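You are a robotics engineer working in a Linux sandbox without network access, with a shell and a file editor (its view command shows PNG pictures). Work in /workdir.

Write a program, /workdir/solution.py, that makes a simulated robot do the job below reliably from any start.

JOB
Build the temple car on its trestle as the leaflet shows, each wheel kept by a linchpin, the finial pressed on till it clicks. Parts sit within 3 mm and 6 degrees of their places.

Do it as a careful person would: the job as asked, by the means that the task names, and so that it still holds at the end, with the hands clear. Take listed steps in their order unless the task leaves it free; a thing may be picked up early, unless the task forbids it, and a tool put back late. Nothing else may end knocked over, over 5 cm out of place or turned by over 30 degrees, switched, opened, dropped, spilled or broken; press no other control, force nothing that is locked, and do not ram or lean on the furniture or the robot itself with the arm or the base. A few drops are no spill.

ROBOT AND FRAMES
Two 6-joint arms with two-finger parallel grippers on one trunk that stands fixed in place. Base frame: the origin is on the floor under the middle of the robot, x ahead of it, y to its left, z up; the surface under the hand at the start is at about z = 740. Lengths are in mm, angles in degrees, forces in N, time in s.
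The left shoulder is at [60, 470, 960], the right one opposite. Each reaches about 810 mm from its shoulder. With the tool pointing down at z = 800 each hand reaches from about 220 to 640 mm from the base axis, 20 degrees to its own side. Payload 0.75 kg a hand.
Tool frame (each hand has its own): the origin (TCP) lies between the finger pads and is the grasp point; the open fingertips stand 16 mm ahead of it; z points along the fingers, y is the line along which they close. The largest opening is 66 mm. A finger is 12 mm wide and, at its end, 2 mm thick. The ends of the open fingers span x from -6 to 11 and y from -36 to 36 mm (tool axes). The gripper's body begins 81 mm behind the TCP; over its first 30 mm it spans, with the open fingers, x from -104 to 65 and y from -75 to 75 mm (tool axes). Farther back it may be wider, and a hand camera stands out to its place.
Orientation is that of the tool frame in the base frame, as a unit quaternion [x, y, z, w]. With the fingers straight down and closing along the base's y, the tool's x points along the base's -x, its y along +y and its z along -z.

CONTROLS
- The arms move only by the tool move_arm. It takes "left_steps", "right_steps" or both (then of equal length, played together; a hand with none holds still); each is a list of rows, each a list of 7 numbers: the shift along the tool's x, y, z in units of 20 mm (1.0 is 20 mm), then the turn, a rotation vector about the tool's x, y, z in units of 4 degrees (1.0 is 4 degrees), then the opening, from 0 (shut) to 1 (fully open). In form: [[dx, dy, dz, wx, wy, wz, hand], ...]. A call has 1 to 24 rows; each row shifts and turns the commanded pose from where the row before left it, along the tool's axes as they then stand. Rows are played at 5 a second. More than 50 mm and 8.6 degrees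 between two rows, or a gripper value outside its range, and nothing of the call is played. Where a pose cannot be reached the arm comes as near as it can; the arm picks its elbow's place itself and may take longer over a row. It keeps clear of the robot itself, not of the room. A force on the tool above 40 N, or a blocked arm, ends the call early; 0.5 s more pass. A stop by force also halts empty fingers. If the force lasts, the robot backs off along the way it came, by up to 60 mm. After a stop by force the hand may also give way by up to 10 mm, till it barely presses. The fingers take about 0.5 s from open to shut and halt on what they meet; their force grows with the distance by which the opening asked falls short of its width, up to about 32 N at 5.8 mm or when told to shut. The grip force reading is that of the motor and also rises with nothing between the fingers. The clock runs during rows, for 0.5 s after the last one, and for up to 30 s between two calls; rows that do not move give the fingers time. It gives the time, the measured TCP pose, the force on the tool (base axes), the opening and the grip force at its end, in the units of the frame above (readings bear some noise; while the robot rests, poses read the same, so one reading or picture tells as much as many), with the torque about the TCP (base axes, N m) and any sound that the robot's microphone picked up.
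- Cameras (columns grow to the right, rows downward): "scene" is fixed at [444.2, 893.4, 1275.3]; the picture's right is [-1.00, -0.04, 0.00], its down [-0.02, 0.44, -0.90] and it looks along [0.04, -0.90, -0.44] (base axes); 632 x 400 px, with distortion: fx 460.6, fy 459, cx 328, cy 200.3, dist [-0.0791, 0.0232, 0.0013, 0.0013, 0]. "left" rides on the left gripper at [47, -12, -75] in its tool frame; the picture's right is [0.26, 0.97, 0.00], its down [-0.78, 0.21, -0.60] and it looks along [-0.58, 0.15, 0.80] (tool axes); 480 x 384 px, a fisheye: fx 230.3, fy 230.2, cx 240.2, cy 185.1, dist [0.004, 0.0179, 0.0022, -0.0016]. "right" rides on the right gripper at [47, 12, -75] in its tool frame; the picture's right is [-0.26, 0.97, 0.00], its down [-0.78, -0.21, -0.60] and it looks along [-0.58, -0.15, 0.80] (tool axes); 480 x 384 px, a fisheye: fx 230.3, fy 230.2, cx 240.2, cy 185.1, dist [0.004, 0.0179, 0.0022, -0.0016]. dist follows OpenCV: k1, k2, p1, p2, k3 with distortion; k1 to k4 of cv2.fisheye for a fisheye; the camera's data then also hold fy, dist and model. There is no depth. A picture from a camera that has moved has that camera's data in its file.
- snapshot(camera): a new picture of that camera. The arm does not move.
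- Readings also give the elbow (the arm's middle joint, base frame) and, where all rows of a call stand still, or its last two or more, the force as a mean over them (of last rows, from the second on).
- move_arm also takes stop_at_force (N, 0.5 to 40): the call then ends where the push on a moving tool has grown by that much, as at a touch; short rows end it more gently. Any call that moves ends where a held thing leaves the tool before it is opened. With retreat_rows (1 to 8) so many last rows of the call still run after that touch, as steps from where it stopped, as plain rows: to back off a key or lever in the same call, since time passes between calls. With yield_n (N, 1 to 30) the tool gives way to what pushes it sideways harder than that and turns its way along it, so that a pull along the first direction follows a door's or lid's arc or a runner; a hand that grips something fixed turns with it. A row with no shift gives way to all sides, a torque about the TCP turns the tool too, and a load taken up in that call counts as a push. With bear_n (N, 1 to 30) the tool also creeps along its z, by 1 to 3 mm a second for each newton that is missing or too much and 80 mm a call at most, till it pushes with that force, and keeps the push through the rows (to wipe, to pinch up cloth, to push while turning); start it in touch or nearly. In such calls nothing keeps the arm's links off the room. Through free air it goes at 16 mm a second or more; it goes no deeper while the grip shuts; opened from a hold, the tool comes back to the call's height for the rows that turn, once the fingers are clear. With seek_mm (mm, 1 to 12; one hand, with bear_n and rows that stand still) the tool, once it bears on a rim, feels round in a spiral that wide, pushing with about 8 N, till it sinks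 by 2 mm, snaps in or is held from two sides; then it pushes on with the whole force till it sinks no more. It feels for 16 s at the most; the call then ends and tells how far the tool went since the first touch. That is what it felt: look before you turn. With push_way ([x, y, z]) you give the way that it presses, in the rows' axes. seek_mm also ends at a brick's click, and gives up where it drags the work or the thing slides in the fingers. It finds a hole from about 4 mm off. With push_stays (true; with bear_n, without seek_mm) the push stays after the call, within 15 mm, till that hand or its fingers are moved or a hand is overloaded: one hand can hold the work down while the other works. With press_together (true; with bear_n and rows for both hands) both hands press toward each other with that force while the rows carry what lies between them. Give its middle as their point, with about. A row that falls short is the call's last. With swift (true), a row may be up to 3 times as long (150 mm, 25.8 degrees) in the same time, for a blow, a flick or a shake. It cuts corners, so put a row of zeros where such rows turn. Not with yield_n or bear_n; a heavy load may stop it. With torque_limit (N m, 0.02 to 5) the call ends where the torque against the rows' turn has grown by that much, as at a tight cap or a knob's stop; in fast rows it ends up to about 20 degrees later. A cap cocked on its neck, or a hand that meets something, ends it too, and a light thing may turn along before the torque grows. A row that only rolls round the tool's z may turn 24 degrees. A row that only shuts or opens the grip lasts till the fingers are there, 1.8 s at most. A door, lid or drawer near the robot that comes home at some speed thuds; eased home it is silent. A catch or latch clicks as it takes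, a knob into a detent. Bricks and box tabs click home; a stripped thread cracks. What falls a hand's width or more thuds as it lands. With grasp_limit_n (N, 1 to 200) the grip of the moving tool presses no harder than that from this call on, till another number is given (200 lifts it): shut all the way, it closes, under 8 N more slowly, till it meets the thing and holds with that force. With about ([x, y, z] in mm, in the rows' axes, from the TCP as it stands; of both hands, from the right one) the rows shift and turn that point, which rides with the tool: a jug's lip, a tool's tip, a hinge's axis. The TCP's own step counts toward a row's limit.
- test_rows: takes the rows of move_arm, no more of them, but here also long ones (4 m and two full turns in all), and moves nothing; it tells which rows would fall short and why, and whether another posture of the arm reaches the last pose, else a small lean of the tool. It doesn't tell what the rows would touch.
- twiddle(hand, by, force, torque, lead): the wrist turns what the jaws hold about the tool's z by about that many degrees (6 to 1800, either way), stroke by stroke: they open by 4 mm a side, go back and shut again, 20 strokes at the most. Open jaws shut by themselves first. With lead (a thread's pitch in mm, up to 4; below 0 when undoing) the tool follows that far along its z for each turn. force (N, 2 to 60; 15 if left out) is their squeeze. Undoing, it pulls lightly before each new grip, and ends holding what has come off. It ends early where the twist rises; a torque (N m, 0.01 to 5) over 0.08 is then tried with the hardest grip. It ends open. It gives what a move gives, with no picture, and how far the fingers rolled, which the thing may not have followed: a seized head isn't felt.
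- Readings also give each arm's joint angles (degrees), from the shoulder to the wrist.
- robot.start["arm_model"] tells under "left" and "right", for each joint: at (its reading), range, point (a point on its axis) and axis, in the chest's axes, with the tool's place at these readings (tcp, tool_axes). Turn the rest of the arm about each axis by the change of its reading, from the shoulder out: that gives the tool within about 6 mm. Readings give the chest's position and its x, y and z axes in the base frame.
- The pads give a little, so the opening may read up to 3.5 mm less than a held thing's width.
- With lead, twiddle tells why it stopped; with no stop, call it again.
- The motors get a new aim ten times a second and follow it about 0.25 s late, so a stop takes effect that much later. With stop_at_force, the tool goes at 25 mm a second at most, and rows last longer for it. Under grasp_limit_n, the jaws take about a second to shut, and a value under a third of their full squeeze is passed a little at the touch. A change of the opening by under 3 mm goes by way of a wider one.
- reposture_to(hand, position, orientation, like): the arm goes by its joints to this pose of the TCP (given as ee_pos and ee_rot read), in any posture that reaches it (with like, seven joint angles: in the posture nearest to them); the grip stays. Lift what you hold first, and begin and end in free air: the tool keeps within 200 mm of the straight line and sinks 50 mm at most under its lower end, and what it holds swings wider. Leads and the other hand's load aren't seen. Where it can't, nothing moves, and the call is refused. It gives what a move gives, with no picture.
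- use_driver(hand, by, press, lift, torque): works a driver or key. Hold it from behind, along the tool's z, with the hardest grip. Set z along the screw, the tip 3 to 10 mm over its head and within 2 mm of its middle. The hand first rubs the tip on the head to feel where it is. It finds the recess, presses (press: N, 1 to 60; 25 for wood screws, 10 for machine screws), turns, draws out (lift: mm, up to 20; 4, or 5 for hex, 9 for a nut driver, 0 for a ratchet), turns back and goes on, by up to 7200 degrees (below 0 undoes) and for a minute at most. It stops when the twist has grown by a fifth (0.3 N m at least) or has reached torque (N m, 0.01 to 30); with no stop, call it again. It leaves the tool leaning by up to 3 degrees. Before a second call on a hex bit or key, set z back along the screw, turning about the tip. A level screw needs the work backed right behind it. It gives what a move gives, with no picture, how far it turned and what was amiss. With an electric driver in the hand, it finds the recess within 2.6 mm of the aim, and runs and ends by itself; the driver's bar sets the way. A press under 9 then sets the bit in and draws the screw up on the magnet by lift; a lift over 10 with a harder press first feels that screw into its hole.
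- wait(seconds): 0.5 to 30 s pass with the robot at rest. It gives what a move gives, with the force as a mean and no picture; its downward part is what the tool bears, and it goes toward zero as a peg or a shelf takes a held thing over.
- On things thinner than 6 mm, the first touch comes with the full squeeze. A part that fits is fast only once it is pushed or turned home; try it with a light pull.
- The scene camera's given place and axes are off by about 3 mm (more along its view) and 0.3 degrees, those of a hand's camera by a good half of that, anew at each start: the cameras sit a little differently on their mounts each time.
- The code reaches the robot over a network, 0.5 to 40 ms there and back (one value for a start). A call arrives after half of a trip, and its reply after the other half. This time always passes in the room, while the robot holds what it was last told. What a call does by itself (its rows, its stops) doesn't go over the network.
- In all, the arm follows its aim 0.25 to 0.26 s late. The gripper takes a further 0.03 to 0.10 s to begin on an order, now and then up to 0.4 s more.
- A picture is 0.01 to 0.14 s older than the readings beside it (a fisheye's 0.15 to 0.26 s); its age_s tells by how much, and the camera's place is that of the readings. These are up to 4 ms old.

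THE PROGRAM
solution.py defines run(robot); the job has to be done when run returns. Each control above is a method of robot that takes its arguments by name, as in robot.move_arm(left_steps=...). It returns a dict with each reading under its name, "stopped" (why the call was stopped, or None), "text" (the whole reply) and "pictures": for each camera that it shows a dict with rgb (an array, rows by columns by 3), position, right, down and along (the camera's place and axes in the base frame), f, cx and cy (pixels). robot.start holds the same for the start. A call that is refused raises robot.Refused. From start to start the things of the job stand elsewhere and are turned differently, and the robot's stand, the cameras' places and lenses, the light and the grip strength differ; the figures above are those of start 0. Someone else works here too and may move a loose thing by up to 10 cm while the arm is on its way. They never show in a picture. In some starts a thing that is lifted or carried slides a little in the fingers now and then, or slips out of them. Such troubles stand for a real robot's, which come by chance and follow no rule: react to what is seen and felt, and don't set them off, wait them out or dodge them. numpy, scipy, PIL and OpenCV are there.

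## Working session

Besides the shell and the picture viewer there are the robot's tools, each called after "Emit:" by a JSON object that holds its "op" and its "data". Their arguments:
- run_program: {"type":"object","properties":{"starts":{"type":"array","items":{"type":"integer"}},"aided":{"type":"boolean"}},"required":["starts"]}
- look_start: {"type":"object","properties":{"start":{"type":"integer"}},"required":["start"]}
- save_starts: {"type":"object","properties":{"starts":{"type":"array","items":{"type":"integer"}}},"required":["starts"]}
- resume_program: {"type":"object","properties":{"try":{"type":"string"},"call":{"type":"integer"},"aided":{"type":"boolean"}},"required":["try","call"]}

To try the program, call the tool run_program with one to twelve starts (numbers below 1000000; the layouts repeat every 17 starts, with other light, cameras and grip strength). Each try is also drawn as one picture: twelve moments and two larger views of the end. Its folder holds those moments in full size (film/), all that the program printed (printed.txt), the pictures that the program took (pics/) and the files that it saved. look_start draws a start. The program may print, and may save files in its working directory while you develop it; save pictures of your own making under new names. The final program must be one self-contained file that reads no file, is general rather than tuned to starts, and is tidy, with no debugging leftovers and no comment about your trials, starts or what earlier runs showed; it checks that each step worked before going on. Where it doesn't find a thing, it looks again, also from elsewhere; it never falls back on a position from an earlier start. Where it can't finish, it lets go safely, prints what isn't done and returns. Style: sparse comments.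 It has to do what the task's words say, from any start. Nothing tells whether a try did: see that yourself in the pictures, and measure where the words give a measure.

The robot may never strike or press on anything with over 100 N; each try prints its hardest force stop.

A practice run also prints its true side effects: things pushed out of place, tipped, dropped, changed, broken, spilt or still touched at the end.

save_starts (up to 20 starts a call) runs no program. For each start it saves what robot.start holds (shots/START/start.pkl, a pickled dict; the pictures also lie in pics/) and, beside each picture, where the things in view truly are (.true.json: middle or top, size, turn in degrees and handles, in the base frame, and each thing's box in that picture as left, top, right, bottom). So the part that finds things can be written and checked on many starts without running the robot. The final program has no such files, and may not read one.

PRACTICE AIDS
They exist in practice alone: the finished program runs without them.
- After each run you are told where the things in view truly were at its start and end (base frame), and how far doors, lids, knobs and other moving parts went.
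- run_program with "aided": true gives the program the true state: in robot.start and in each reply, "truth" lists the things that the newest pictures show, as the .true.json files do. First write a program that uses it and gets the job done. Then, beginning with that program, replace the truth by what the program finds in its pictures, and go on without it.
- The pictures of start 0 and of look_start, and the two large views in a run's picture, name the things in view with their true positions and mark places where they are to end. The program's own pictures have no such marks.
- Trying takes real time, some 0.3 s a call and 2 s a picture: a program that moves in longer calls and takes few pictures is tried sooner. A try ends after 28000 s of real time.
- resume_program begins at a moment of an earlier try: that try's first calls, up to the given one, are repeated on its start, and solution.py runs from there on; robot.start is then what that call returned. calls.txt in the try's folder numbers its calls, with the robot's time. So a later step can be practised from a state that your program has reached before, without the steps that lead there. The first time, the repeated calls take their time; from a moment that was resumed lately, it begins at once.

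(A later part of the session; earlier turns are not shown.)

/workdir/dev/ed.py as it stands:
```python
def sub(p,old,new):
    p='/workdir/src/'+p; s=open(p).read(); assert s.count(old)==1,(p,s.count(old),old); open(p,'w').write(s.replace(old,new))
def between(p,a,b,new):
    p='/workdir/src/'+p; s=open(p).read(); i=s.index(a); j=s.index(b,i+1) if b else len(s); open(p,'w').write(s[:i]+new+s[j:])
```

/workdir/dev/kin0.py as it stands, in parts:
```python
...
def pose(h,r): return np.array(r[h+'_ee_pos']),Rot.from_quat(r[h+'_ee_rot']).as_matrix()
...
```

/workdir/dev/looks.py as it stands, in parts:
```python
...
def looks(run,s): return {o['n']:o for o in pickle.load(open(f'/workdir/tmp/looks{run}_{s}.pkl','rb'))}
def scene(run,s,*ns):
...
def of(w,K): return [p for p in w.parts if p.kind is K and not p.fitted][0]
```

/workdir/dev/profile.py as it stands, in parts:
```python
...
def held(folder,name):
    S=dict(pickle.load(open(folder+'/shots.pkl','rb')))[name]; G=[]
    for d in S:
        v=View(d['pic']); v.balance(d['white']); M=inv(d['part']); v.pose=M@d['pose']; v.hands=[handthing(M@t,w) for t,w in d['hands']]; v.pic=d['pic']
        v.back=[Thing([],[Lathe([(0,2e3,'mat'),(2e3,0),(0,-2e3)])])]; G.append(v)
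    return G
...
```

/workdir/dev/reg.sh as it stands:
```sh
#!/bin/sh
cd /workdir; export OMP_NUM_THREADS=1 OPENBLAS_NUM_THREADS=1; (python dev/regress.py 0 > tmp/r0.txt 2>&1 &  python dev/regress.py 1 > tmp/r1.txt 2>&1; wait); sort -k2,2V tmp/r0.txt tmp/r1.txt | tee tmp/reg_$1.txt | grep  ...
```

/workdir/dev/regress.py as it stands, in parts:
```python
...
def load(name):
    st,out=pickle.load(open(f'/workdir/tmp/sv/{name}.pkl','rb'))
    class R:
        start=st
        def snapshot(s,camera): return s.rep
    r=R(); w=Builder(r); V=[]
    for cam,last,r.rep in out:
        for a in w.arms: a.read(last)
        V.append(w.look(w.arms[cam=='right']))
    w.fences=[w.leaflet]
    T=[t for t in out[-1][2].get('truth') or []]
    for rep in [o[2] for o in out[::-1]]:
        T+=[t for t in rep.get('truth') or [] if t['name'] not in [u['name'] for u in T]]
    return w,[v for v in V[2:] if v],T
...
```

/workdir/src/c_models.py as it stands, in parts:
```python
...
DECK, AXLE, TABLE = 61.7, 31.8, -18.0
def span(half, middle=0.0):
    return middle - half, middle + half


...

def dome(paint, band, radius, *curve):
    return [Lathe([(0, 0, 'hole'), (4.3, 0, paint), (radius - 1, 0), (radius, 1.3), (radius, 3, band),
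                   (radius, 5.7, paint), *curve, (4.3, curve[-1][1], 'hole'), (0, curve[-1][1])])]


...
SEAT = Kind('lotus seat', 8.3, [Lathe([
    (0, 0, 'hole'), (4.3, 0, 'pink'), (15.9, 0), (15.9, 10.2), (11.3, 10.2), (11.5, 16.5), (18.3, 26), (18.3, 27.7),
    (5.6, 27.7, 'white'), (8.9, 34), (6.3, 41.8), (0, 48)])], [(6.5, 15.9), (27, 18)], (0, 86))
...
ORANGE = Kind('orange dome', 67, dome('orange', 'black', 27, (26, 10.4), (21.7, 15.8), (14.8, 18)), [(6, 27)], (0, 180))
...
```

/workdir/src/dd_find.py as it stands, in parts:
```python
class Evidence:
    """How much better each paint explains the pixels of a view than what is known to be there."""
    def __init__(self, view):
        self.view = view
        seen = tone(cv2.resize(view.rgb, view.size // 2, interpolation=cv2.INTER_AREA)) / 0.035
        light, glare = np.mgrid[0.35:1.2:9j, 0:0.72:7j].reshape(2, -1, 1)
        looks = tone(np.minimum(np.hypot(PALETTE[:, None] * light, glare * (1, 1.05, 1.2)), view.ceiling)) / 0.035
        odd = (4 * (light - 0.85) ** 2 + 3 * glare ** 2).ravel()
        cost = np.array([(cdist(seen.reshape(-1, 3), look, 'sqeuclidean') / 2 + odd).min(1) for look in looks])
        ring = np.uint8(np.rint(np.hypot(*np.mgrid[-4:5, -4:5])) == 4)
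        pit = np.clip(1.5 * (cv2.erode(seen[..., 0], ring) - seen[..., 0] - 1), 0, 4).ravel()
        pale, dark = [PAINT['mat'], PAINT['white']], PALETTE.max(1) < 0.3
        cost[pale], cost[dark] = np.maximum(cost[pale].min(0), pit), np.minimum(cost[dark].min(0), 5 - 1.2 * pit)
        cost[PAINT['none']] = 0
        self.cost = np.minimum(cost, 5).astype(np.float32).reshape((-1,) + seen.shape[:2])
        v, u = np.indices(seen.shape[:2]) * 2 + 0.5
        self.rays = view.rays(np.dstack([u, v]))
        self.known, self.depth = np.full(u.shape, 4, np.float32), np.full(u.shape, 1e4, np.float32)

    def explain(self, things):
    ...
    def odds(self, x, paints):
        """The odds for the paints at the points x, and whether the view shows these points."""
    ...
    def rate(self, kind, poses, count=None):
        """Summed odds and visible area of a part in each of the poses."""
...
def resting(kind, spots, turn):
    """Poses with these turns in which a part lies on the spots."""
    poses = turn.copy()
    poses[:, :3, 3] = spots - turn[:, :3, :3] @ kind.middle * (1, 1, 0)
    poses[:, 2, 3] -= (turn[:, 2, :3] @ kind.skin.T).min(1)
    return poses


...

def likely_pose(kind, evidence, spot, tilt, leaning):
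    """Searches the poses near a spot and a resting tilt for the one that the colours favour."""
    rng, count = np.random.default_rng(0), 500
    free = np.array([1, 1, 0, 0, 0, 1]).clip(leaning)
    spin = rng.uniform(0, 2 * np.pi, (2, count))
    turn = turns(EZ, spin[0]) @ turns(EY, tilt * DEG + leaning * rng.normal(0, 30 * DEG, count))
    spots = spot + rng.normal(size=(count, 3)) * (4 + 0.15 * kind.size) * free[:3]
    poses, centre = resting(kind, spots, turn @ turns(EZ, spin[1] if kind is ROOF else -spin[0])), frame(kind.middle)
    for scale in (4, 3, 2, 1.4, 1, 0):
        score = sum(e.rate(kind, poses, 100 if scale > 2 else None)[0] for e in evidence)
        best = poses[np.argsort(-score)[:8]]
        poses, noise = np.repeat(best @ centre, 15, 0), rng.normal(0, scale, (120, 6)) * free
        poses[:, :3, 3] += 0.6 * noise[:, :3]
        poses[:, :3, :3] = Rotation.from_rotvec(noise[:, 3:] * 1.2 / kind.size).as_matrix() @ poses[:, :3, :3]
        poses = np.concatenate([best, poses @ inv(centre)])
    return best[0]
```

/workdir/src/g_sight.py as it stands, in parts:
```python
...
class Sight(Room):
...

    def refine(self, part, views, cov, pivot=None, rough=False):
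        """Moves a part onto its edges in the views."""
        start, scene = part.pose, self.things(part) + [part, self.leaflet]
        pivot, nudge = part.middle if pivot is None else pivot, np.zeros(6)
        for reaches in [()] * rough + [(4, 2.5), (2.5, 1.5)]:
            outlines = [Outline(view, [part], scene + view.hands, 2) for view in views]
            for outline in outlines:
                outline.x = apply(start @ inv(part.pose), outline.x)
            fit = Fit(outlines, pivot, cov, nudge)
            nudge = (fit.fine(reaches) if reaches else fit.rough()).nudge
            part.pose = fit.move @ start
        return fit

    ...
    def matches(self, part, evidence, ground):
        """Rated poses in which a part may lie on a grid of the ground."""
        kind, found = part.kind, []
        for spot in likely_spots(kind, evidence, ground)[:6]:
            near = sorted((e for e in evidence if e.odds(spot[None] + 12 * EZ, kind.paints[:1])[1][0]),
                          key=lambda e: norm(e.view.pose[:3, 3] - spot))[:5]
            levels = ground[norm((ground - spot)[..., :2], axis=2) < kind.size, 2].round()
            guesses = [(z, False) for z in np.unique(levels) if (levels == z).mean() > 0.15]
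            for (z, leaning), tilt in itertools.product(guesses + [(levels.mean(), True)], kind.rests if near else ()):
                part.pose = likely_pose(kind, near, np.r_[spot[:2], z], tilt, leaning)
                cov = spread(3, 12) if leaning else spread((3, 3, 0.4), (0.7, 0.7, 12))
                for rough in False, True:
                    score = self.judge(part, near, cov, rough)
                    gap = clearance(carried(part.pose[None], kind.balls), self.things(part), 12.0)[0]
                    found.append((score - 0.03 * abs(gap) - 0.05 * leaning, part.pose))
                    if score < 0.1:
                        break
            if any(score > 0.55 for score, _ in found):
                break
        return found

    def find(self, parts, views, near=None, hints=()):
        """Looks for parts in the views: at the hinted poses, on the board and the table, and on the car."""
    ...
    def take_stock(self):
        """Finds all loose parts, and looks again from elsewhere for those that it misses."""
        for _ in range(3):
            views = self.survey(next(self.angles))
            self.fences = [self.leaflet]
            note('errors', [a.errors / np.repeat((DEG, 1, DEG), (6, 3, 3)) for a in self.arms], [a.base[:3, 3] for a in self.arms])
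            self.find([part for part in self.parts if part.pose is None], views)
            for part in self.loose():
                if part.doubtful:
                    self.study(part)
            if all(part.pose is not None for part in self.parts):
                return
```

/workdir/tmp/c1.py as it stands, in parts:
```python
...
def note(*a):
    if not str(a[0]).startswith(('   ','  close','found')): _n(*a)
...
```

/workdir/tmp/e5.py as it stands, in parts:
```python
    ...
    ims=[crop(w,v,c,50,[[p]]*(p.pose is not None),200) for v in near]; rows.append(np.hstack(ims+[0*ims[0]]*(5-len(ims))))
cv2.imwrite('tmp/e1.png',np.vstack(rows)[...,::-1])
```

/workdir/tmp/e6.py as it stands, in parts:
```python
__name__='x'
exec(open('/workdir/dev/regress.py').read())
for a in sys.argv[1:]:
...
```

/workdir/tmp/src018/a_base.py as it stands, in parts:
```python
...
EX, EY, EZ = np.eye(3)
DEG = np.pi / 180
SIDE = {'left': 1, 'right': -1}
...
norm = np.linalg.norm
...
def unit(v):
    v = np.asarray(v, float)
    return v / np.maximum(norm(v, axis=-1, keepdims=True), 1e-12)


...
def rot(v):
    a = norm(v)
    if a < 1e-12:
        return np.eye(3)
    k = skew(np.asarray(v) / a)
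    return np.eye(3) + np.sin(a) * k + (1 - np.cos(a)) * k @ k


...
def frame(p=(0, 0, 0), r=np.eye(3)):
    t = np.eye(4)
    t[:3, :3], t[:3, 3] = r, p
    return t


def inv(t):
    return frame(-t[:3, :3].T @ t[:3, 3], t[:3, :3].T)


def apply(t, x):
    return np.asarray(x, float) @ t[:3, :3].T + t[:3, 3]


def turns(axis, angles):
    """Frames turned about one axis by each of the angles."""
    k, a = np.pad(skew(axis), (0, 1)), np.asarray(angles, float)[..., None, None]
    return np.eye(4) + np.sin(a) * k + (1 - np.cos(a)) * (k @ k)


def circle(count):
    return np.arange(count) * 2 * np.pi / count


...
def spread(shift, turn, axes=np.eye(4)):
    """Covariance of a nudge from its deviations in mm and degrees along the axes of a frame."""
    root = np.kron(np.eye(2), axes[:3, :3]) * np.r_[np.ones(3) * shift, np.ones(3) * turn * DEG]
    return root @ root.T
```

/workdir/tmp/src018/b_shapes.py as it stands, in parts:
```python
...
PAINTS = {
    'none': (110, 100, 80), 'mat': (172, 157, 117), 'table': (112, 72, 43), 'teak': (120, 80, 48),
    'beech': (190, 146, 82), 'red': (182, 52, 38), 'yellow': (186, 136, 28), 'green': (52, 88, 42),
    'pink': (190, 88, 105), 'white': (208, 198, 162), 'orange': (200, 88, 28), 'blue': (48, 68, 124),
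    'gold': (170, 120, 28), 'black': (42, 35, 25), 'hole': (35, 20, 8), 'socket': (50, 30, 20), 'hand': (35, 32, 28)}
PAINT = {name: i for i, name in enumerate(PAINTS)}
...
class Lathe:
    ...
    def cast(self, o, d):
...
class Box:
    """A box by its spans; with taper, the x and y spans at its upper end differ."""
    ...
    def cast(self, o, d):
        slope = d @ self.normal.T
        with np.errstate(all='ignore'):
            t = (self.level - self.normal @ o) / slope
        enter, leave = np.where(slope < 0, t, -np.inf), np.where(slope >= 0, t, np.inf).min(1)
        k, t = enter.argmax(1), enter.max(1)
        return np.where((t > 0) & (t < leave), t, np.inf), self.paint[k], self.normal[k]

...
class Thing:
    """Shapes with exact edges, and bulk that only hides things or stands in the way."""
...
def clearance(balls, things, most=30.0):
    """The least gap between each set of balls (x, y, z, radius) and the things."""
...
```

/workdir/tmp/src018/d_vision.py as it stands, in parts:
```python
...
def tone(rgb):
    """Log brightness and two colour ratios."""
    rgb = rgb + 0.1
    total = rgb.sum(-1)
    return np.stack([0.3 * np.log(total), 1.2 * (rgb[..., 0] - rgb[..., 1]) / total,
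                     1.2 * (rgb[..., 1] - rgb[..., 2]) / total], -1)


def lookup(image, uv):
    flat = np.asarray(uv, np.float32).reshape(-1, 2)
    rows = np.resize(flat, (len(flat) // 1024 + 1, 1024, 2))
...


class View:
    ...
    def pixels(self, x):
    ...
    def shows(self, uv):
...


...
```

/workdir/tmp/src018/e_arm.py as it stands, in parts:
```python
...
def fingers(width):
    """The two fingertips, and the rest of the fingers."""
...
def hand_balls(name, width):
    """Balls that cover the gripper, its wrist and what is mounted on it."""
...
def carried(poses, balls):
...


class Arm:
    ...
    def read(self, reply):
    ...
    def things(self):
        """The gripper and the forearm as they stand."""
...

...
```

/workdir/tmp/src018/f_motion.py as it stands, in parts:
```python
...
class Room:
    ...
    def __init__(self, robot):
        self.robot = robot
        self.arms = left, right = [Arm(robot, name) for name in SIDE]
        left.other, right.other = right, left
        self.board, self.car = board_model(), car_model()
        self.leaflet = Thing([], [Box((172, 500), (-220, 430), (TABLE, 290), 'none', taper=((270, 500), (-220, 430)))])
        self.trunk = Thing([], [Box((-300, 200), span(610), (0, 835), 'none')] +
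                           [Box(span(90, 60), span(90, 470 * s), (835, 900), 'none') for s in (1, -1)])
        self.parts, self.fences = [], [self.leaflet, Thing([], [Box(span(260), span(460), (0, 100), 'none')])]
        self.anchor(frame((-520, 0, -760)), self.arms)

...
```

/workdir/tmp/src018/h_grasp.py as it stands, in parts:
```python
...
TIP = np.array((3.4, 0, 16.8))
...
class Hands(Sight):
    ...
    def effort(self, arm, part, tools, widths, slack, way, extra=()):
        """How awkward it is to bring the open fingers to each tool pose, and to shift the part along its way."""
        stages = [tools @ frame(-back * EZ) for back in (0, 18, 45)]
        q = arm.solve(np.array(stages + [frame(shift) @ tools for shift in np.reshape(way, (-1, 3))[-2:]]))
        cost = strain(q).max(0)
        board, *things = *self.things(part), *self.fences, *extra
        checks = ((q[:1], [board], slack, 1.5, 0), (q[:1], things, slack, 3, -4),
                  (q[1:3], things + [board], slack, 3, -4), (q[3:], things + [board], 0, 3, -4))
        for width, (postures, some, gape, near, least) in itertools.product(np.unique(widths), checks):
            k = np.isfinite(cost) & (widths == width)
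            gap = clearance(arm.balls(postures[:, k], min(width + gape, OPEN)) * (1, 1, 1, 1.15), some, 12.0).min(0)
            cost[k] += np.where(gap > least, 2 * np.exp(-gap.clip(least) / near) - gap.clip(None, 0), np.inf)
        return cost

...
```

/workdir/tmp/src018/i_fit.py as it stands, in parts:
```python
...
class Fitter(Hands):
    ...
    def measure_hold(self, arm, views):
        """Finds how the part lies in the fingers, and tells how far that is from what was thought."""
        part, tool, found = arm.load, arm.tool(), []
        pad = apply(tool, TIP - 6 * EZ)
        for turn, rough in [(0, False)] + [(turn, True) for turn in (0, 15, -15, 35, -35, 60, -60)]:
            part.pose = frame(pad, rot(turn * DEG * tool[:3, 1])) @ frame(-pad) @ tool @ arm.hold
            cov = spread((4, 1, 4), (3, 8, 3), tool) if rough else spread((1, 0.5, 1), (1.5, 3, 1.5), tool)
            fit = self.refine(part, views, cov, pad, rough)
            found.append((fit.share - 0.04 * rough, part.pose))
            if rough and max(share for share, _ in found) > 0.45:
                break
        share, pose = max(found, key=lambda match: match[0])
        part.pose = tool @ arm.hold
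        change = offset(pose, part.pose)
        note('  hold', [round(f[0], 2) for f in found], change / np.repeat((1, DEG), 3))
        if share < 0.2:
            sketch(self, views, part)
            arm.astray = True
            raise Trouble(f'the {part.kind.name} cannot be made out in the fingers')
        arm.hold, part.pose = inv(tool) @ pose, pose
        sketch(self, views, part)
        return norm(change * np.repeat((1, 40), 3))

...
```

```bash
cd /workdir && cat > tmp/e7.py <<'E'
__name__='x'
exec(open('/workdir/dev/regress.py').read())
D=collections.defaultdict(list); note=lambda *a:S.append(a[2])
for name in sorted(f[:-4] for f in os.listdir('/workdir/tmp/sv') if f[:3] in('017','018'))[int(sys.argv[1])::2]:
    w,V,T=load(name); S=[]; P=[p for p in w.parts if p.pose is None]; ev=[Evidence(v).explain(w.things()+[w.leaflet]) for v in V]; w.find(P,V)
    for p,s in list(zip(P,S))+[(p,1) for p in w.parts[:8]]:
        if s<0.6: continue
        K=p.kind
        for e in ev:
            x=apply(p.pose,K.skin); to=e.view.pose[:3,3]-x; n=K.normals@p.pose[:3,:3].T
            if norm(to[0])>380: continue
            o,sh=e.odds(x,K.paints); uv=e.view.pixels(x); m=sh&((n*unit(to)).sum(1)>0.5)&(K.weights>0.7)
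            m&=cast(w.things(),e.view.pose[:3,3],-unit(to))[0]>norm(to,axis=1)-1
            for i in np.flatnonzero(m): D[K.name,list(PAINTS)[K.paints[i]]].append(np.r_[lookup(e.view.rgb,uv[i][None])[0],lookup(e.cost[K.paints[i]],(uv[i][None]-.5)/2),o[i],n[i,2],int(name[4:])])
pickle.dump(dict(D),open(f'tmp/pal{sys.argv[1]}.pkl','wb'))
E
export OMP_NUM_THREADS=1; (python tmp/e7.py 0 & python tmp/e7.py 1; wait); cat > tmp/e8.py <<'E'
exec(open('/workdir/dev/env.py').read())
A,B=[pickle.load(open(f'/workdir/tmp/pal{i}.pkl','rb')) for i in (0,1)]
for k in A:
    d=np.array(A[k]+B.get(k,[])); t=tone(d[:,:3])/0.035; up=d[:,5]>0.5
    print(f'{k[0][:8]:8} {k[1]:7}',len(d),'rgb',(np.median(d[:,:3],0)*PAINTS['mat']).round(),'up',(np.median(d[up,:3],0)*PAINTS['mat']).round() if up.any() else '',PAINTS[k[1]],'cost',np.percentile(d[:,3],(25,50,75)).round(1),'odds',d[:,4].mean().round(2))
E
python tmp/e8.py
```

```text
roof     yellow  1634 rgb [196. 152.  44.] up [196. 152.  44.] (186, 136, 28) cost [0.5 0.7 1. ] odds 0.92
roof     red     3110 rgb [157.  61.  49.] up [158.  61.  49.] (182, 52, 38) cost [0.4 0.7 1.2] odds 0.92
roof     beech   132 rgb [141. 103.  55.] up [167. 130.  79.] (190, 146, 82) cost [0.5 0.8 1.9] odds 0.3
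orange d orange  4559 rgb [181.  88.  33.] up [182.  88.  34.] (200, 88, 28) cost [0.2 0.4 0.7] odds 0.95
orange d hole    95 rgb [92. 32.  8.] up [92. 32.  8.] (35, 20, 8) cost [0.3 1.6 3.2] odds 0.5
blue dom blue    3540 rgb [ 50.  68. 116.] up [ 51.  70. 118.] (48, 68, 124) cost [0.2 0.4 0.6] odds 0.97
blue dom hole    87 rgb [14. 22. 50.] up [14. 22. 50.] (35, 20, 8) cost [0.5 1.3 2.6] odds 0.59
lotus se white   660 rgb [183. 166. 136.] up [189. 173. 142.] (208, 198, 162) cost [0.1 0.3 1. ] odds 0.09
lotus se pink    2956 rgb [179.  90. 104.] up [183.  93. 108.] (190, 88, 105) cost [0.3 0.6 1. ] odds 0.91
wheel    red     6076 rgb [144.  50.  35.] up [155.  53.  39.] (182, 52, 38) cost [0.5 1.1 2. ] odds 0.58
wheel    yellow  1662 rgb [112.  78.  22.] up [121.  84.  26.] (186, 136, 28) cost [0.8 1.2 1.9] odds 0.71
wheel    green   349 rgb [59. 47. 22.] up  (52, 88, 42) cost [5. 5. 5.] odds -0.58
finial   gold    3400 rgb [142. 102.  32.] up [129.  95.  37.] (170, 120, 28) cost [0.2 0.4 0.6] odds 0.96
white do white   3174 rgb [181. 171. 138.] up [189. 180. 149.] (208, 198, 162) cost [0.1 0.1 0.2] odds 0.3
white do hole    196 rgb [78. 70. 54.] up [78. 70. 54.] (35, 20, 8) cost [0.5 1.  1.5] odds 0.37
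linchpin black   12604 rgb [42. 33. 23.] up [52. 44. 33.] (42, 35, 25) cost [0.2 0.4 0.9] odds -0.11
pillar   beech   1455 rgb [155. 122.  71.] up [172. 137.  84.] (190, 146, 82) cost [0.4 0.6 1.1] odds -0.14
pillar   green   5375 rgb [45. 69. 34.] up [49. 73. 36.] (52, 88, 42) cost [0.4 1.  2.1] odds -0.1
pillar   red     480 rgb [97. 50. 29.] up  (182, 52, 38) cost [3.9 4.2 4.6] odds -0.26
pillar   yellow  776 rgb [123.  96.  33.] up  (186, 136, 28) cost [1.1 1.5 2.2] odds -0.08
white do red     49 rgb [103.  72.  53.] up [118.  72.  53.] (182, 52, 38) cost [2.  2.7 3.1] odds -0.63
```

```bash
cd /workdir && cat > tmp/e9.py <<'E'
__name__='x'
exec(open('/workdir/dev/regress.py').read())
w,V,T=load('013_28'); note=lambda *a:None; K=SEAT
P=[p for p in w.parts if p.pose is None]; p=[p for p in P if p.kind is K][0]; w.find(P[:P.index(p)],V)
ol=likely_pose
def likely_pose(kind,ev,spot,tilt,leaning):
    global EV
    if tilt and not leaning: print(spot)
    if norm(spot-(140,160,0))<50: EV=ev
    return ol(kind,ev,spot,tilt,leaning)
w.find([p],V)
for a in range(0,360,30):
    pose=resting(K,np.array([144,163,-18.]),turns(EZ,[a*DEG])@turns(EY,86*DEG)); print(a,[e.rate(K,pose)[:,0].round(2) for e in EV])
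ims=[]
for e in EV:
    u,v=((e.view.pixels(np.array([144,163,0.]))-.5)/2).astype(int); s=np.s_[max(v-15,0):v+15,max(u-15,0):u+15]
    ims.append(np.vstack([cv2.resize(np.uint8(a),(200,200),interpolation=0) for a in (cv2.resize(e.view.raw,e.view.size//2,interpolation=cv2.INTER_AREA)[s],np.dstack([e.known[s]*50]*3),np.dstack([e.cost[PAINT['pink']][s]*50]*3))]))
cv2.imwrite('tmp/e1.png',np.hstack(ims)[...,::-1])
E
python tmp/e9.py
```

```text
[128. 164. -18.]
[128. 164.   0.]
[ 116. -480.  -18.]
[ 108. -448.  -18.]
[ 64. 104.   0.]
[ 60. -84.   0.]
[128. 164. -18.]
[128. 164.   0.]
[ 116. -480.  -18.]
[24. 36.  0.]
[24. 36. 62.]
[ 108. -448.  -18.]
[-8. 40.  0.]
[-8. 40. 62.]
0 [array([0.46, 0.72]), array([-0.07,  0.34]), array([-0.03,  0.53]), array([0.05, 0.45])]
30 [array([0.18, 0.7 ]), array([-0.12,  0.32]), array([-0.07,  0.54]), array([-0.  ,  0.46])]
60 [array([0.11, 0.81]), array([-0.16,  0.31]), array([-0.13,  0.49]), array([-0.01,  0.48])]
90 [array([0.08, 0.87]), array([-0.21,  0.29]), array([-0.16,  0.51]), array([-0.14,  0.48])]
120 [array([0.07, 0.84]), array([-0.24,  0.41]), array([-0.15,  0.57]), array([-0.16,  0.41])]
150 [array([0.11, 0.77]), array([-0.18,  0.39]), array([-0.11,  0.6 ]), array([-0.18,  0.45])]
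180 [array([0.03, 0.71]), array([-0.14,  0.38]), array([-0.13,  0.59]), array([-0.15,  0.5 ])]
210 [array([-0.06,  0.69]), array([-0.07,  0.31]), array([-0.17,  0.56]), array([-0.11,  0.51])]
240 [array([-0.02,  0.73]), array([-0.1 ,  0.34]), array([-0.19,  0.51]), array([-0.1,  0.5])]
270 [array([0.06, 0.82]), array([-0.06,  0.31]), array([-0.16,  0.47]), array([-0.07,  0.49])]
300 [array([0.26, 0.84]), array([-0.05,  0.33]), array([-0.12,  0.54]), array([-0.02,  0.43])]
330 [array([0.28, 0.79]), array([-0.09,  0.37]), array([-0.09,  0.55]), array([0.02, 0.41])]
```

View /workdir/tmp/e1.png

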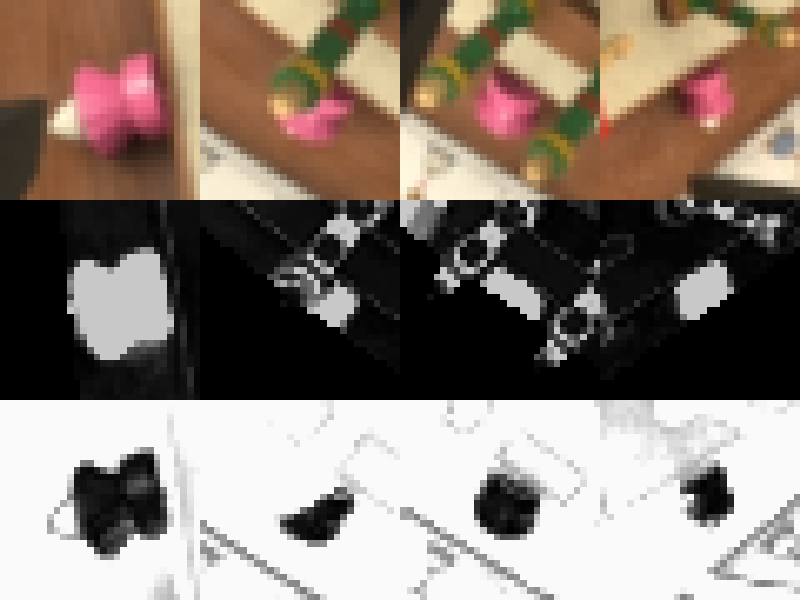

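```bash
cd /workdir && cat > tmp/e10.py <<'E'
__name__='x'
exec(open('/workdir/dev/regress.py').read())
rows=[]
names={int(f[4:-4])%17:f[:-4] for f in os.listdir('/workdir/tmp/sv') if f[:3] in('017','018')}
for L in sorted(names):
    w,V,T=load(names[L])
    g=np.stack(np.meshgrid(np.arange(260,100,-1.5),np.arange(560,-560,-1.5),TABLE,indexing='ij'),-1)[:,:,0]
    best=np.full(g.shape[:2],1e9); im=np.zeros(g.shape,np.uint8)
    for v in V:
        uv=v.pixels(g); to=g-v.pose[:3,3]; d=norm(to,axis=2)**2/np.abs(to[...,2])+1e9*~v.shows(uv); m=d<best; im[m]=lookup(v.raw,uv)[m]; best[m]=d[m]
    cv2.rectangle(im,(int((560-430)/1.5),-1),(int((560+220)/1.5),int((260-172)/1.5)),(0,255,255)); cv2.putText(im,str(L),(2,14),0,.5,(255,255,0)); im[-1]=255; rows.append(im)
rows.append(0*im)
cv2.imwrite('tmp/e1.png',np.hstack([np.vstack(rows[:9]),np.vstack(rows[9:18])])[...,::-1])
E
python tmp/e10.py
```

```text
(no output)
```

View /workdir/tmp/e1.png

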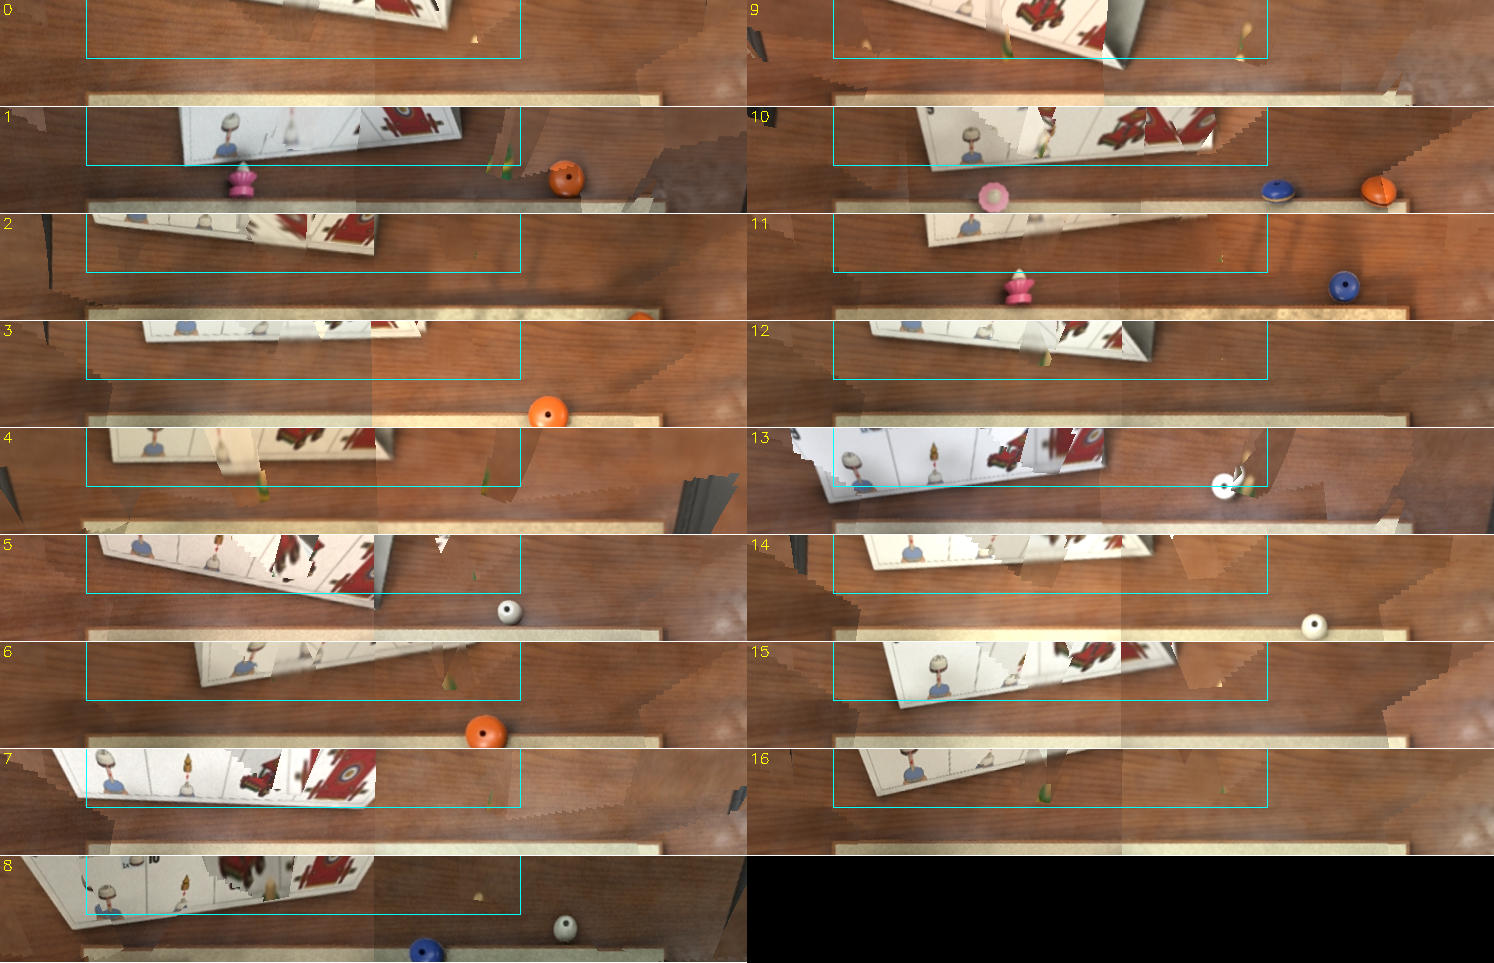

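```bash
cd /workdir && for d in runs/01[678]_*; do awk -v d=${d#runs/} '$2=="found" && $1>26 {printf "%s:%s %s %s; ", substr(d,10), $1, $3, ($4+0>0?$4:$5)}' $d/printed.txt; done | fold -w 200 | head -20; python - <<'E'
exec(open('/workdir/dev/ed.py').read())
sub('f_motion.py',"""        self.leaflet = Thing([], [Box((172, 500), (-220, 430), (TABLE, 290), 'none', taper=((270, 500), (-220, 430)))])
""","""        self.leaflet = leaflet_model(frame((160, 130, TABLE)), 330)
""")
sub('c_models.py',"""def dome(""","""def leaflet_model(pose, half=218):
    return Thing([], [Box((-5, 200), span(half), (0, 300), 'none', taper=((90, 105), span(half)))], pose)


def dome(""")
sub('dd_find.py',"""        cost[PAINT['none']] = 0
""","""        cost[PAINT['none']] = cost[[PAINT[name] for name in ('white', 'black', 'table')]].min(0, initial=1.5)
""")
sub('g_sight.py',"""    def refine(self""",'''    def find_leaflet(self, views):
        """Finds the line along which the pale leaflet stands on the table."""
        grid, white = np.mgrid[120:400:4, -400:600:4, TABLE:TABLE + 1].T[0, :, :, None], np.array([PAINT['white']])
        odds, shown = sum(np.array(Evidence(view).explain(self.things()).odds(grid, white)) for view in views)
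        x, y, yaw = np.mgrid[140:300:4, -100:340:8, -20:21].reshape(3, -1)
        poses = turns(EZ, yaw * DEG)
        poses[:, :3, 3] = np.c_[x, y, 0 * x + TABLE]

        def paleness(marks):
            spots = carried(poses, np.array([(*mark, 0, 0) for mark in marks]))[..., :2]
            return lookup(np.float32(odds / (shown + 0.5))[..., 0], (spots - grid[0, 0, 0, :2]) / 4).sum(1)

        along = np.linspace(-203, 203, 15)
        score = paleness([(6, s) for s in along]) - paleness([(-6, s) for s in along] + [(6, -217), (6, 217)])
        if score.max() > 10:
            self.leaflet = leaflet_model(poses[score.argmax()])
        note('leaflet', score.max(), self.leaflet.pose[:3, 3])

    def refine(self''')
sub('g_sight.py',"""            self.fences = [self.leaflet]
""","""            if views:
                self.find_leaflet(views)
            self.fences = [self.leaflet]
""")
E
cat > tmp/e10.py <<'E'
__name__='x'
exec(open('/workdir/dev/regress.py').read())
rows=[]
names={int(f[4:-4])%17:f[:-4] for f in os.listdir('/workdir/tmp/sv') if f[:3] in('017','018')}
for L in sorted(names):
    w,V,T=load(names[L]); w.find_leaflet(V); c=apply(w.leaflet.pose,(40,0,120)); st=w.robot.start
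    b=w.leaflet.solids[0]; pts=np.vstack([np.linspace(*l[0],40) for l in b.lines]); pts=apply(w.leaflet.pose,pts)
    v=max(V,key=lambda v:v.shows(v.pixels(pts)).sum()); im=v.raw.copy()
    for a in v.pixels(pts): cv2.circle(im,tuple(map(int,a)),1,(0,255,255),-1)
    rows.append(cv2.resize(im,(260,208),interpolation=cv2.INTER_AREA))
rows.append(0*rows[0])
cv2.imwrite('tmp/e1.png',np.vstack([np.hstack(rows[i:i+6]) for i in (0,6,12)])[...,::-1])
E
python tmp/e10.py | tr '\n' ';'
```

```text
0:46 wheel 0.40; 0:50 wheel 0.43; 1:251 orange 0.76; 3:30 wheel 0.57; 3:34 wheel 0.64; 3:38 wheel 0.61; 3:135 wheel 0.59; 3:141 wheel 0.56; 3:147 wheel 0.54; 3:153 wheel 0.51; 3:159 wheel 0.52; 3:165 
wheel 0.52; 4:123 wheel 0.48; 4:129 wheel 0.49; 4:135 wheel 0.49; 34:30 wheel 0.58; 34:294 blue 1.15; 34:300 wheel 0.53; 34:844 blue 1.10; 35:30 wheel 0.50; 35:91 wheel 0.65; 35:263 wheel 0.58; 35:267
 finial 1.27; 35:467 lotus 0.77; 35:472 lotus 0.88; 35:476 lotus 0.96; 35:480 lotus 0.75; 35:484 lotus 0.94; 35:488 lotus 0.91; 35:492 lotus 0.96; 35:496 lotus 0.91; 35:500 lotus 0.95; 35:504 lotus 0.
92; 35:508 lotus 0.91; 35:512 lotus 0.92; 35:516 lotus 0.94; 35:520 lotus 0.90; 35:524 lotus 0.93; 35:528 lotus 0.92; 35:532 lotus 0.92; 35:536 lotus 0.89; 35:540 lotus 0.91; 35:544 lotus 0.96; 35:548
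 lotus 0.93; 35:552 lotus 0.98; 35:556 lotus 0.93; 35:560 lotus 0.91; 35:564 lotus 0.93; 35:568 lotus 0.96; 35:572 lotus 0.93; 35:576 lotus 0.91; 35:580 lotus 0.97; 36:27 roof 0.99; 36:27 orange 1.19;
 36:27 blue 1.16; 36:27 lotus 0.88; 36:27 wheel 0.65; 36:27 wheel 0.49; 36:27 wheel 0.52; 36:27 wheel 0.49; 36:27 finial 0.99; 36:27 white 0.91; 36:31 wheel 0.86; 36:35 wheel 0.60; 36:218 blue 1.11; 3
6:1074 finial 1.07; 37:30 wheel 0.64; 37:196 roof 0.94; 37:254 wheel 0.53; 39:30 wheel 0.65; 39:205 wheel 0.25; 39:226 wheel 0.32; 39:231 wheel 0.70; 41:27 roof 0.90; 41:27 orange 1.12; 41:27 blue 0.8
0; 41:27 lotus 0.88; 41:27 wheel 0.55; 41:27 wheel 0.63; 41:27 wheel 0.51; 41:27 wheel 0.28; 41:27 finial 1.20; 41:27 white 0.68; 41:31 wheel 0.26; 41:87 orange 1.22; 41:92 orange 1.21; 41:96 orange 1
.21; 41:101 orange 1.25; 41:106 orange 1.21; 41:111 orange 1.22; 41:116 orange 1.21; 41:122 orange 1.21; 41:128 orange 1.21; 41:134 orange 1.19; 41:140 orange 1.22; 41:144 orange 1.20; 41:149 orange 1
.24; 41:154 orange 1.21; 41:160 orange 1.21; 41:166 orange 1.21; 41:172 orange 1.21; 41:178 orange 1.20; 41:184 orange 1.23; 41:188 orange 1.19; 41:194 orange 1.20; 41:199 orange 1.26; 41:204 orange 1
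.20; 41:210 orange 1.24; 41:214 orange 1.20; 41:219 orange 1.25; 41:223 orange 1.25; 41:227 orange 1.20; 41:231 orange 1.23; 42:87 blue 1.14; 42:91 blue 1.14; 42:95 blue 1.11; 42:99 blue 1.13; 42:103 
blue 1.12; 42:107 blue 1.12; 42:111 blue 1.14; 42:115 blue 1.14; 42:119 blue 1.13; 42:123 blue 1.12; 42:127 blue 1.13; 42:131 blue 1.10; 42:135 blue 1.10; 42:139 blue 1.12; 42:143 blue 1.10; 42:147 bl
ue 1.13; 42:151 blue 1.06; 42:155 blue 1.12; 42:159 blue 1.13; 42:163 blue 1.09; 42:167 blue 1.11; 42:171 blue 1.11; 42:175 blue 1.15; 42:179 blue 1.15; 42:183 blue 1.13; 42:187 blue 1.11; 42:191 blue
 1.13; 42:195 blue 1.13; 42:199 blue 1.12; 44:27 roof 0.92; 44:27 orange 0.61; 44:27 blue 0.93; 44:27 lotus 0.74; 44:27 wheel 0.58; 44:27 wheel 0.66; 44:27 wheel 0.70; 44:27 wheel 0.57; 44:27 finial 1
.22; 44:27 white 0.71; 44:190 roof 0.91; 44:739 orange 0.49; 38:30 wheel 0.53; 38:34 wheel 0.41; 38:38 wheel 0.63; 38:42 wheel 0.57; 38:46 finial 1.28; 38:308 finial 1.26; 38:820 orange 1.06; 40:1057 
orange 0.98; 40:1407 orange 1.22; 45:30 wheel 0.61; 45:50 lotus 0.25; 45:54 lotus 0.96; 45:273 wheel 0.58; 45:536 lotus 0.97; 45:583 lotus 0.90; 46:30 blue 1.07; 46:280 wheel 0.59; 47:30 wheel 0.55; 4
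7:34 white 0.26; 47:91 orange 1.11; 47:95 orange 1.11; 47:306 wheel 0.46; 47:795 white 0.31; 47:971 white 0.25; 47:995 white 0.25; 47:1015 white 0.68; 48:186 roof 0.90; 49:30 wheel 0.63; 49:250 wheel 
0.48; 49:475 roof 1.00; 49:910 white 0.45; 50:27 roof 0.85; 50:27 orange 1.25; 50:27 blue 1.12; 50:27 lotus 1.01; 50:27 wheel 0.61; 50:27 wheel 0.65; 50:27 wheel 0.68; 50:27 wheel 0.80; 50:27 finial 1
.26; 50:27 white 0.78; 50:196 orange 1.21; 50:400 orange 1.02; 52:46 wheel 0.45; 52:51 wheel 0.65; 52:291 wheel 0.52; 58:30 wheel 0.77; 58:89 orange 1.22; 58:305 wheel 0.58; 58:778 orange 1.03; 59:30 
wheel 0.66; 0 leaflet 24.72 [248.0 100.0 -18.0];0 leaflet 23.57 [192.0 76.0 -18.0];0 leaflet 22.95 [224.0 212.0 -18.0];0 leaflet 22.32 [232.0 132.0 -18.0];0 leaflet 16.45 [212.0 188.0 -18.0];0 leaflet 23.16 [192.0 204.0 -18.0];0 leaflet 23.34 [224.0 52.0 -18.0];0 leaflet 23.96 [180.0 236.0 -18.0];0 leaflet 22.71 [180.0 244.0 -18.0];0 leaflet 22.29 [216.0 196.0 -18.0];0 leaflet 24.01 [180.0 76.0 -18.0];0 leaflet 25.03 [236.0 76.0 -18.0];0 leaflet 23.96 [220.0 164.0 -18.0];0 leaflet 21.83 [176.0 228.0 -18.0];0 leaflet 23.97 [220.0 156.0 -18.0];0 leaflet 23.84 [192.0 124.0 -18.0];0 leaflet 23.51 [236.0 156.0 -18.0];
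```

View /workdir/tmp/e1.png

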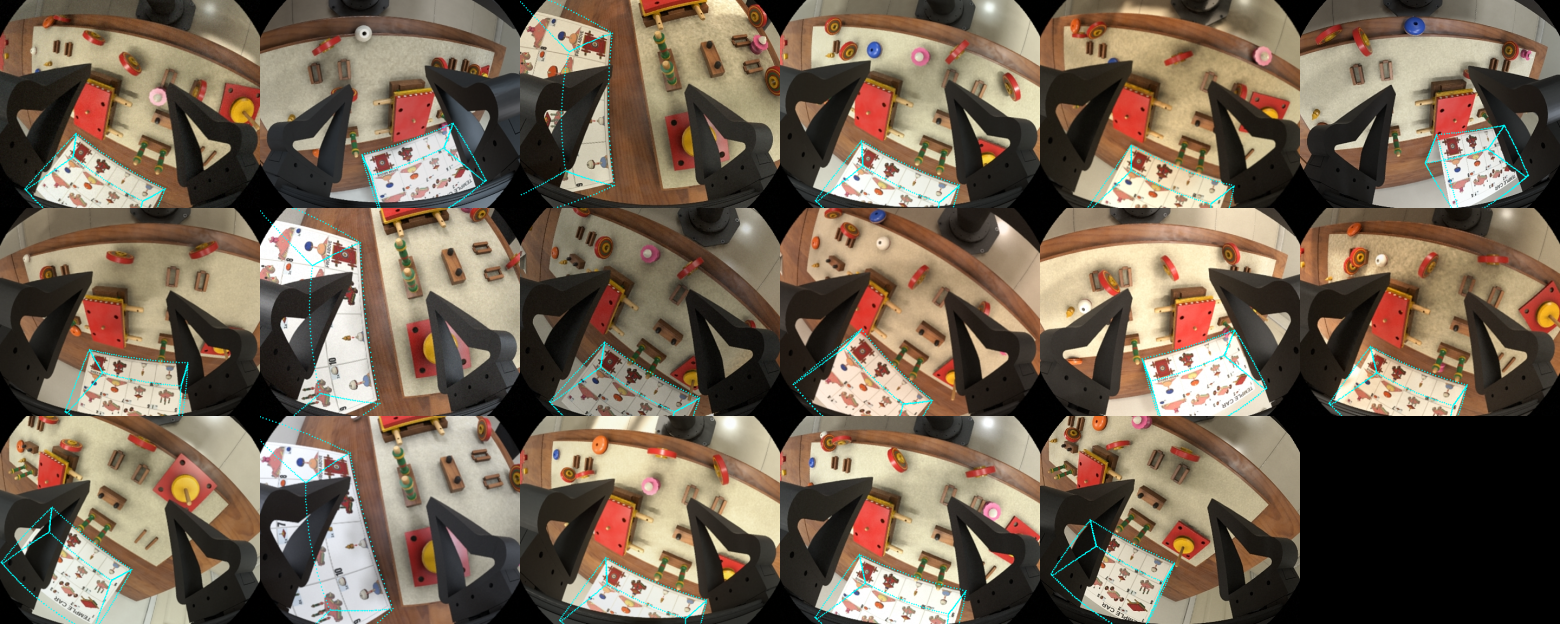

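```bash
cd /workdir && python - <<'E'
exec(open('/workdir/dev/ed.py').read())
sub('c_models.py',"Box((-5, 200), span(half), (0, 300), 'none', taper=((90, 105), span(half)))","Box((-5, 280), span(half), (0, 300), 'none', taper=((90, 200), span(half)))")
sub('dd_find.py','''def likely_pose(kind, evidence, spot, tilt, leaning):
    """Searches the poses near a spot and a resting tilt for the one that the colours favour."""
    rng, count = np.random.default_rng(0), 500
    free = np.array([1, 1, 0, 0, 0, 1]).clip(leaning)
    spin = rng.uniform(0, 2 * np.pi, (2, count))
    turn = turns(EZ, spin[0]) @ turns(EY, tilt * DEG + leaning * rng.normal(0, 30 * DEG, count))
''','''def likely_pose(kind, evidence, spot, tilt, slope, leaning):
    """Searches the poses near a spot and a resting tilt on a slope for the one that the colours favour."""
    rng, count = np.random.default_rng(0), 500
    free = np.array([1, 1, 0, 0, 0, not slope.any()]).clip(leaning)
    spin = rng.uniform(0, 2 * np.pi, (2, count))
    turn = frame(r=rot(slope)) @ turns(EZ, spin[0]) @ turns(EY, tilt * DEG + leaning * rng.normal(0, 30 * DEG, count))
''')
between('g_sight.py','''            levels = ground[norm(''','''                for rough in False''','''            around = ground[norm((ground - spot)[..., :2], axis=2) < kind.size].round()
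            levels, flat = around[:, 2], np.zeros(3)
            guesses = [(z, flat, False) for z in np.unique(levels) if (levels == z).mean() > 0.15]
            guesses.append((levels.mean(), flat, True))
            if np.ptp(levels):
                steep = np.arctan2(np.ptp(levels), 0.9 * kind.radius)
                guesses.append((levels.min(), steep * unit(np.cross(np.cov(around.T)[2], EZ)), False))
            for (z, slope, leaning), tilt in itertools.product(guesses, kind.rests if near else ()):
                part.pose = likely_pose(kind, near, np.r_[spot[:2], z], tilt, slope, leaning)
                leaning |= slope.any()
                cov = spread(3, 12) if leaning else spread((3, 3, 0.4), (0.7, 0.7, 12))
''')
s=open('dev/regress.py').read().replace("    w.fences=[w.leaflet]\n","    globals()['note']=lambda *a:None; w.find_leaflet([v for v in V[2:] if v]); w.fences=[w.leaflet]\n"); open('dev/regress.py','w').write(s)
E
dev/reg.sh e
```

```text
013_19 L2 23s white  ? 0.51 [ -12. -419.   11.] t0
016_4 L4 24s finial ? 0.56 [ -10. -363.   18.] t0
018_38 L4 26s wheel 0.52 e4.6 t3/0
013_22 L5 30s wheel 0.44 e0.4 t0/0
013_24 L7 29s white dome MISSING
018_58 L7 23s white  ? 0.57 [-150. -316.   11.] t0
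013_28 L11 27s orange 0.82 e0.7 t28/36 | white  ? 0.51 [-125.  -77.   11.] t0
013_29 L12 21s white  ? 1.00 [-214. -292.    1.] t50
018_46 L12 23s white  ? 1.07 [-214. -291.    1.] t49
013_30 L13 19s white  ? 1.07 [ 166. -161.   -7.] t180
018_47 L13 19s white  ? 0.94 [ 166. -160.   -7.] t180
```

```bash
cd /workdir && cat > tmp/e11.py <<'E'
exec(open('/workdir/dev/looks.py').read())
L=looks('018',40)
for n in (1075,1099,1144):
    o=L[n]; w,V=scene('018',40,n); p=of(w,ORANGE)
    for name,(tool,width,_) in zip(SIDE,o['hands']):
        t=inv(p.pose)@tool
        if norm(t[:3,3])<40:
            goal=frame((0,0,154.3))@t; b=carried(goal[None],hand_balls(name,round(width+3)))
            print(n,name,width,'tip',apply(t,TIP),'z',t[:3,2],'x',t[:3,0],'gap',clearance(b,w.things(p)),'lowest',min(apply(t,s.corners)[:,2].min() for s in fingers(width)[0]),apply(t,fingers(width)[0][0].corners).round(1).tolist())
E
python tmp/e11.py
```

```text
1075 left 50.5 tip [ 1.78 -0.83 11.93] z [ 0.19 -0.09  0.98] x [ 0.89 -0.41 -0.21] gap [-51.41] lowest -34.93839422839393 [[-13.1, 38.9, -27.4], [18.4, 24.3, -34.8], [-6.5, 53.1, -27.3], [25.0, 38.6, -34.8], [8.1, 24.1, 13.0], [16.8, 20.0, 10.9], [8.7, 25.3, 13.0], [17.4, 21.3, 10.9]]
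1099 right 51.6 tip [ 0.    7.41 -0.48] z [ 0.    0.74 -0.67] x [ 0.   -0.67 -0.74] gap [-1.77] lowest -4.255629767019602 [[-30.4, -11.7, 45.2], [-30.4, -35.4, 18.7], [-46.1, -11.7, 45.1], [-46.1, -35.4, 18.7], [-25.8, 10.7, 3.1], [-25.8, 4.1, -4.3], [-27.2, 10.7, 3.1], [-27.2, 4.1, -4.3]]
1144 right 51.6 tip [ 1.13  8.61 -0.14] z [-0.01  0.75 -0.67] x [ 0.   -0.67 -0.75] gap [-2.81] lowest -3.871924514467441 [[-29.0, -10.9, 45.5], [-28.8, -34.5, 19.1], [-44.7, -11.0, 45.5], [-44.5, -34.7, 19.1], [-24.7, 11.6, 3.5], [-24.6, 5.1, -3.9], [-26.1, 11.6, 3.5], [-26.0, 5.1, -3.9]]
```

```bash
cd /workdir && python - <<'E'
exec(open('/workdir/dev/ed.py').read())
sub('h_grasp.py',"(q[:1], things, slack, 3, -4),\n","(q[:1], things, slack, 3, -4), (q[:1], things, -2, 1.2, -4),\n")
sub('i_fit.py',"""        for turn, rough in [(0, False)] + [(turn, True) for turn in (0, 15, -15, 35, -35, 60, -60)]:
""","""        guesses = [180] * (180 in part.kind.rests) + [0, 15, -15, 35, -35, 60, -60]
        for turn, rough in [(0, False)] + [(turn, True) for turn in guesses]:
""")
sub('i_fit.py',"if rough and max(share","if rough and turn < 180 and max(share")
E
cat > tmp/e12.py <<'E'
exec(open('/workdir/dev/looks.py').read())
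sketch=lambda *a:None
for ns in ((734,735),(758,759),(1074,1075),(1099,1100),(1429,1430),(1488,1489),(1544,1545)):
    w,V=scene('018',40,*ns); o=V[-1].o
    for a,x in zip(w.arms,o['arms']): a.q,a.errors,a.base,a.mount=x
    for v in V: v.usable=v.lens
    arm=min(w.arms,key=lambda a:norm(a.tool()[:3,3]-w.held.middle)); arm.load=w.held; arm.hold=inv(arm.tool())@w.held.pose
    w.measure_hold(arm,V)
E
python tmp/e12.py
```

```text
0   hold (0.48 0.65 0.43) [8.6 2.2 -7.0 -54.8 -127.1 -114.6]
0   hold (0.43 0.68 0.40) [0.2 1.3 8.6 177.1 25.2 1.0]
0   hold (0.69 0.51 0.64) [-0.0 0.5 0.2 -0.0 0.1 -0.2]
0   hold (0.71 0.41 0.66) [-0.8 0.4 -0.1 0.0 0.2 -0.1]
0   hold (0.66 0.35 0.62) [-1.3 -0.8 0.2 0.6 -0.2 -0.1]
0   hold (0.79 0.48 0.74) [-0.2 -0.5 0.2 -1.3 0.3 0.1]
0   hold (0.88 0.10 0.84) [-0.0 -0.1 0.0 -0.9 0.0 0.0]
```

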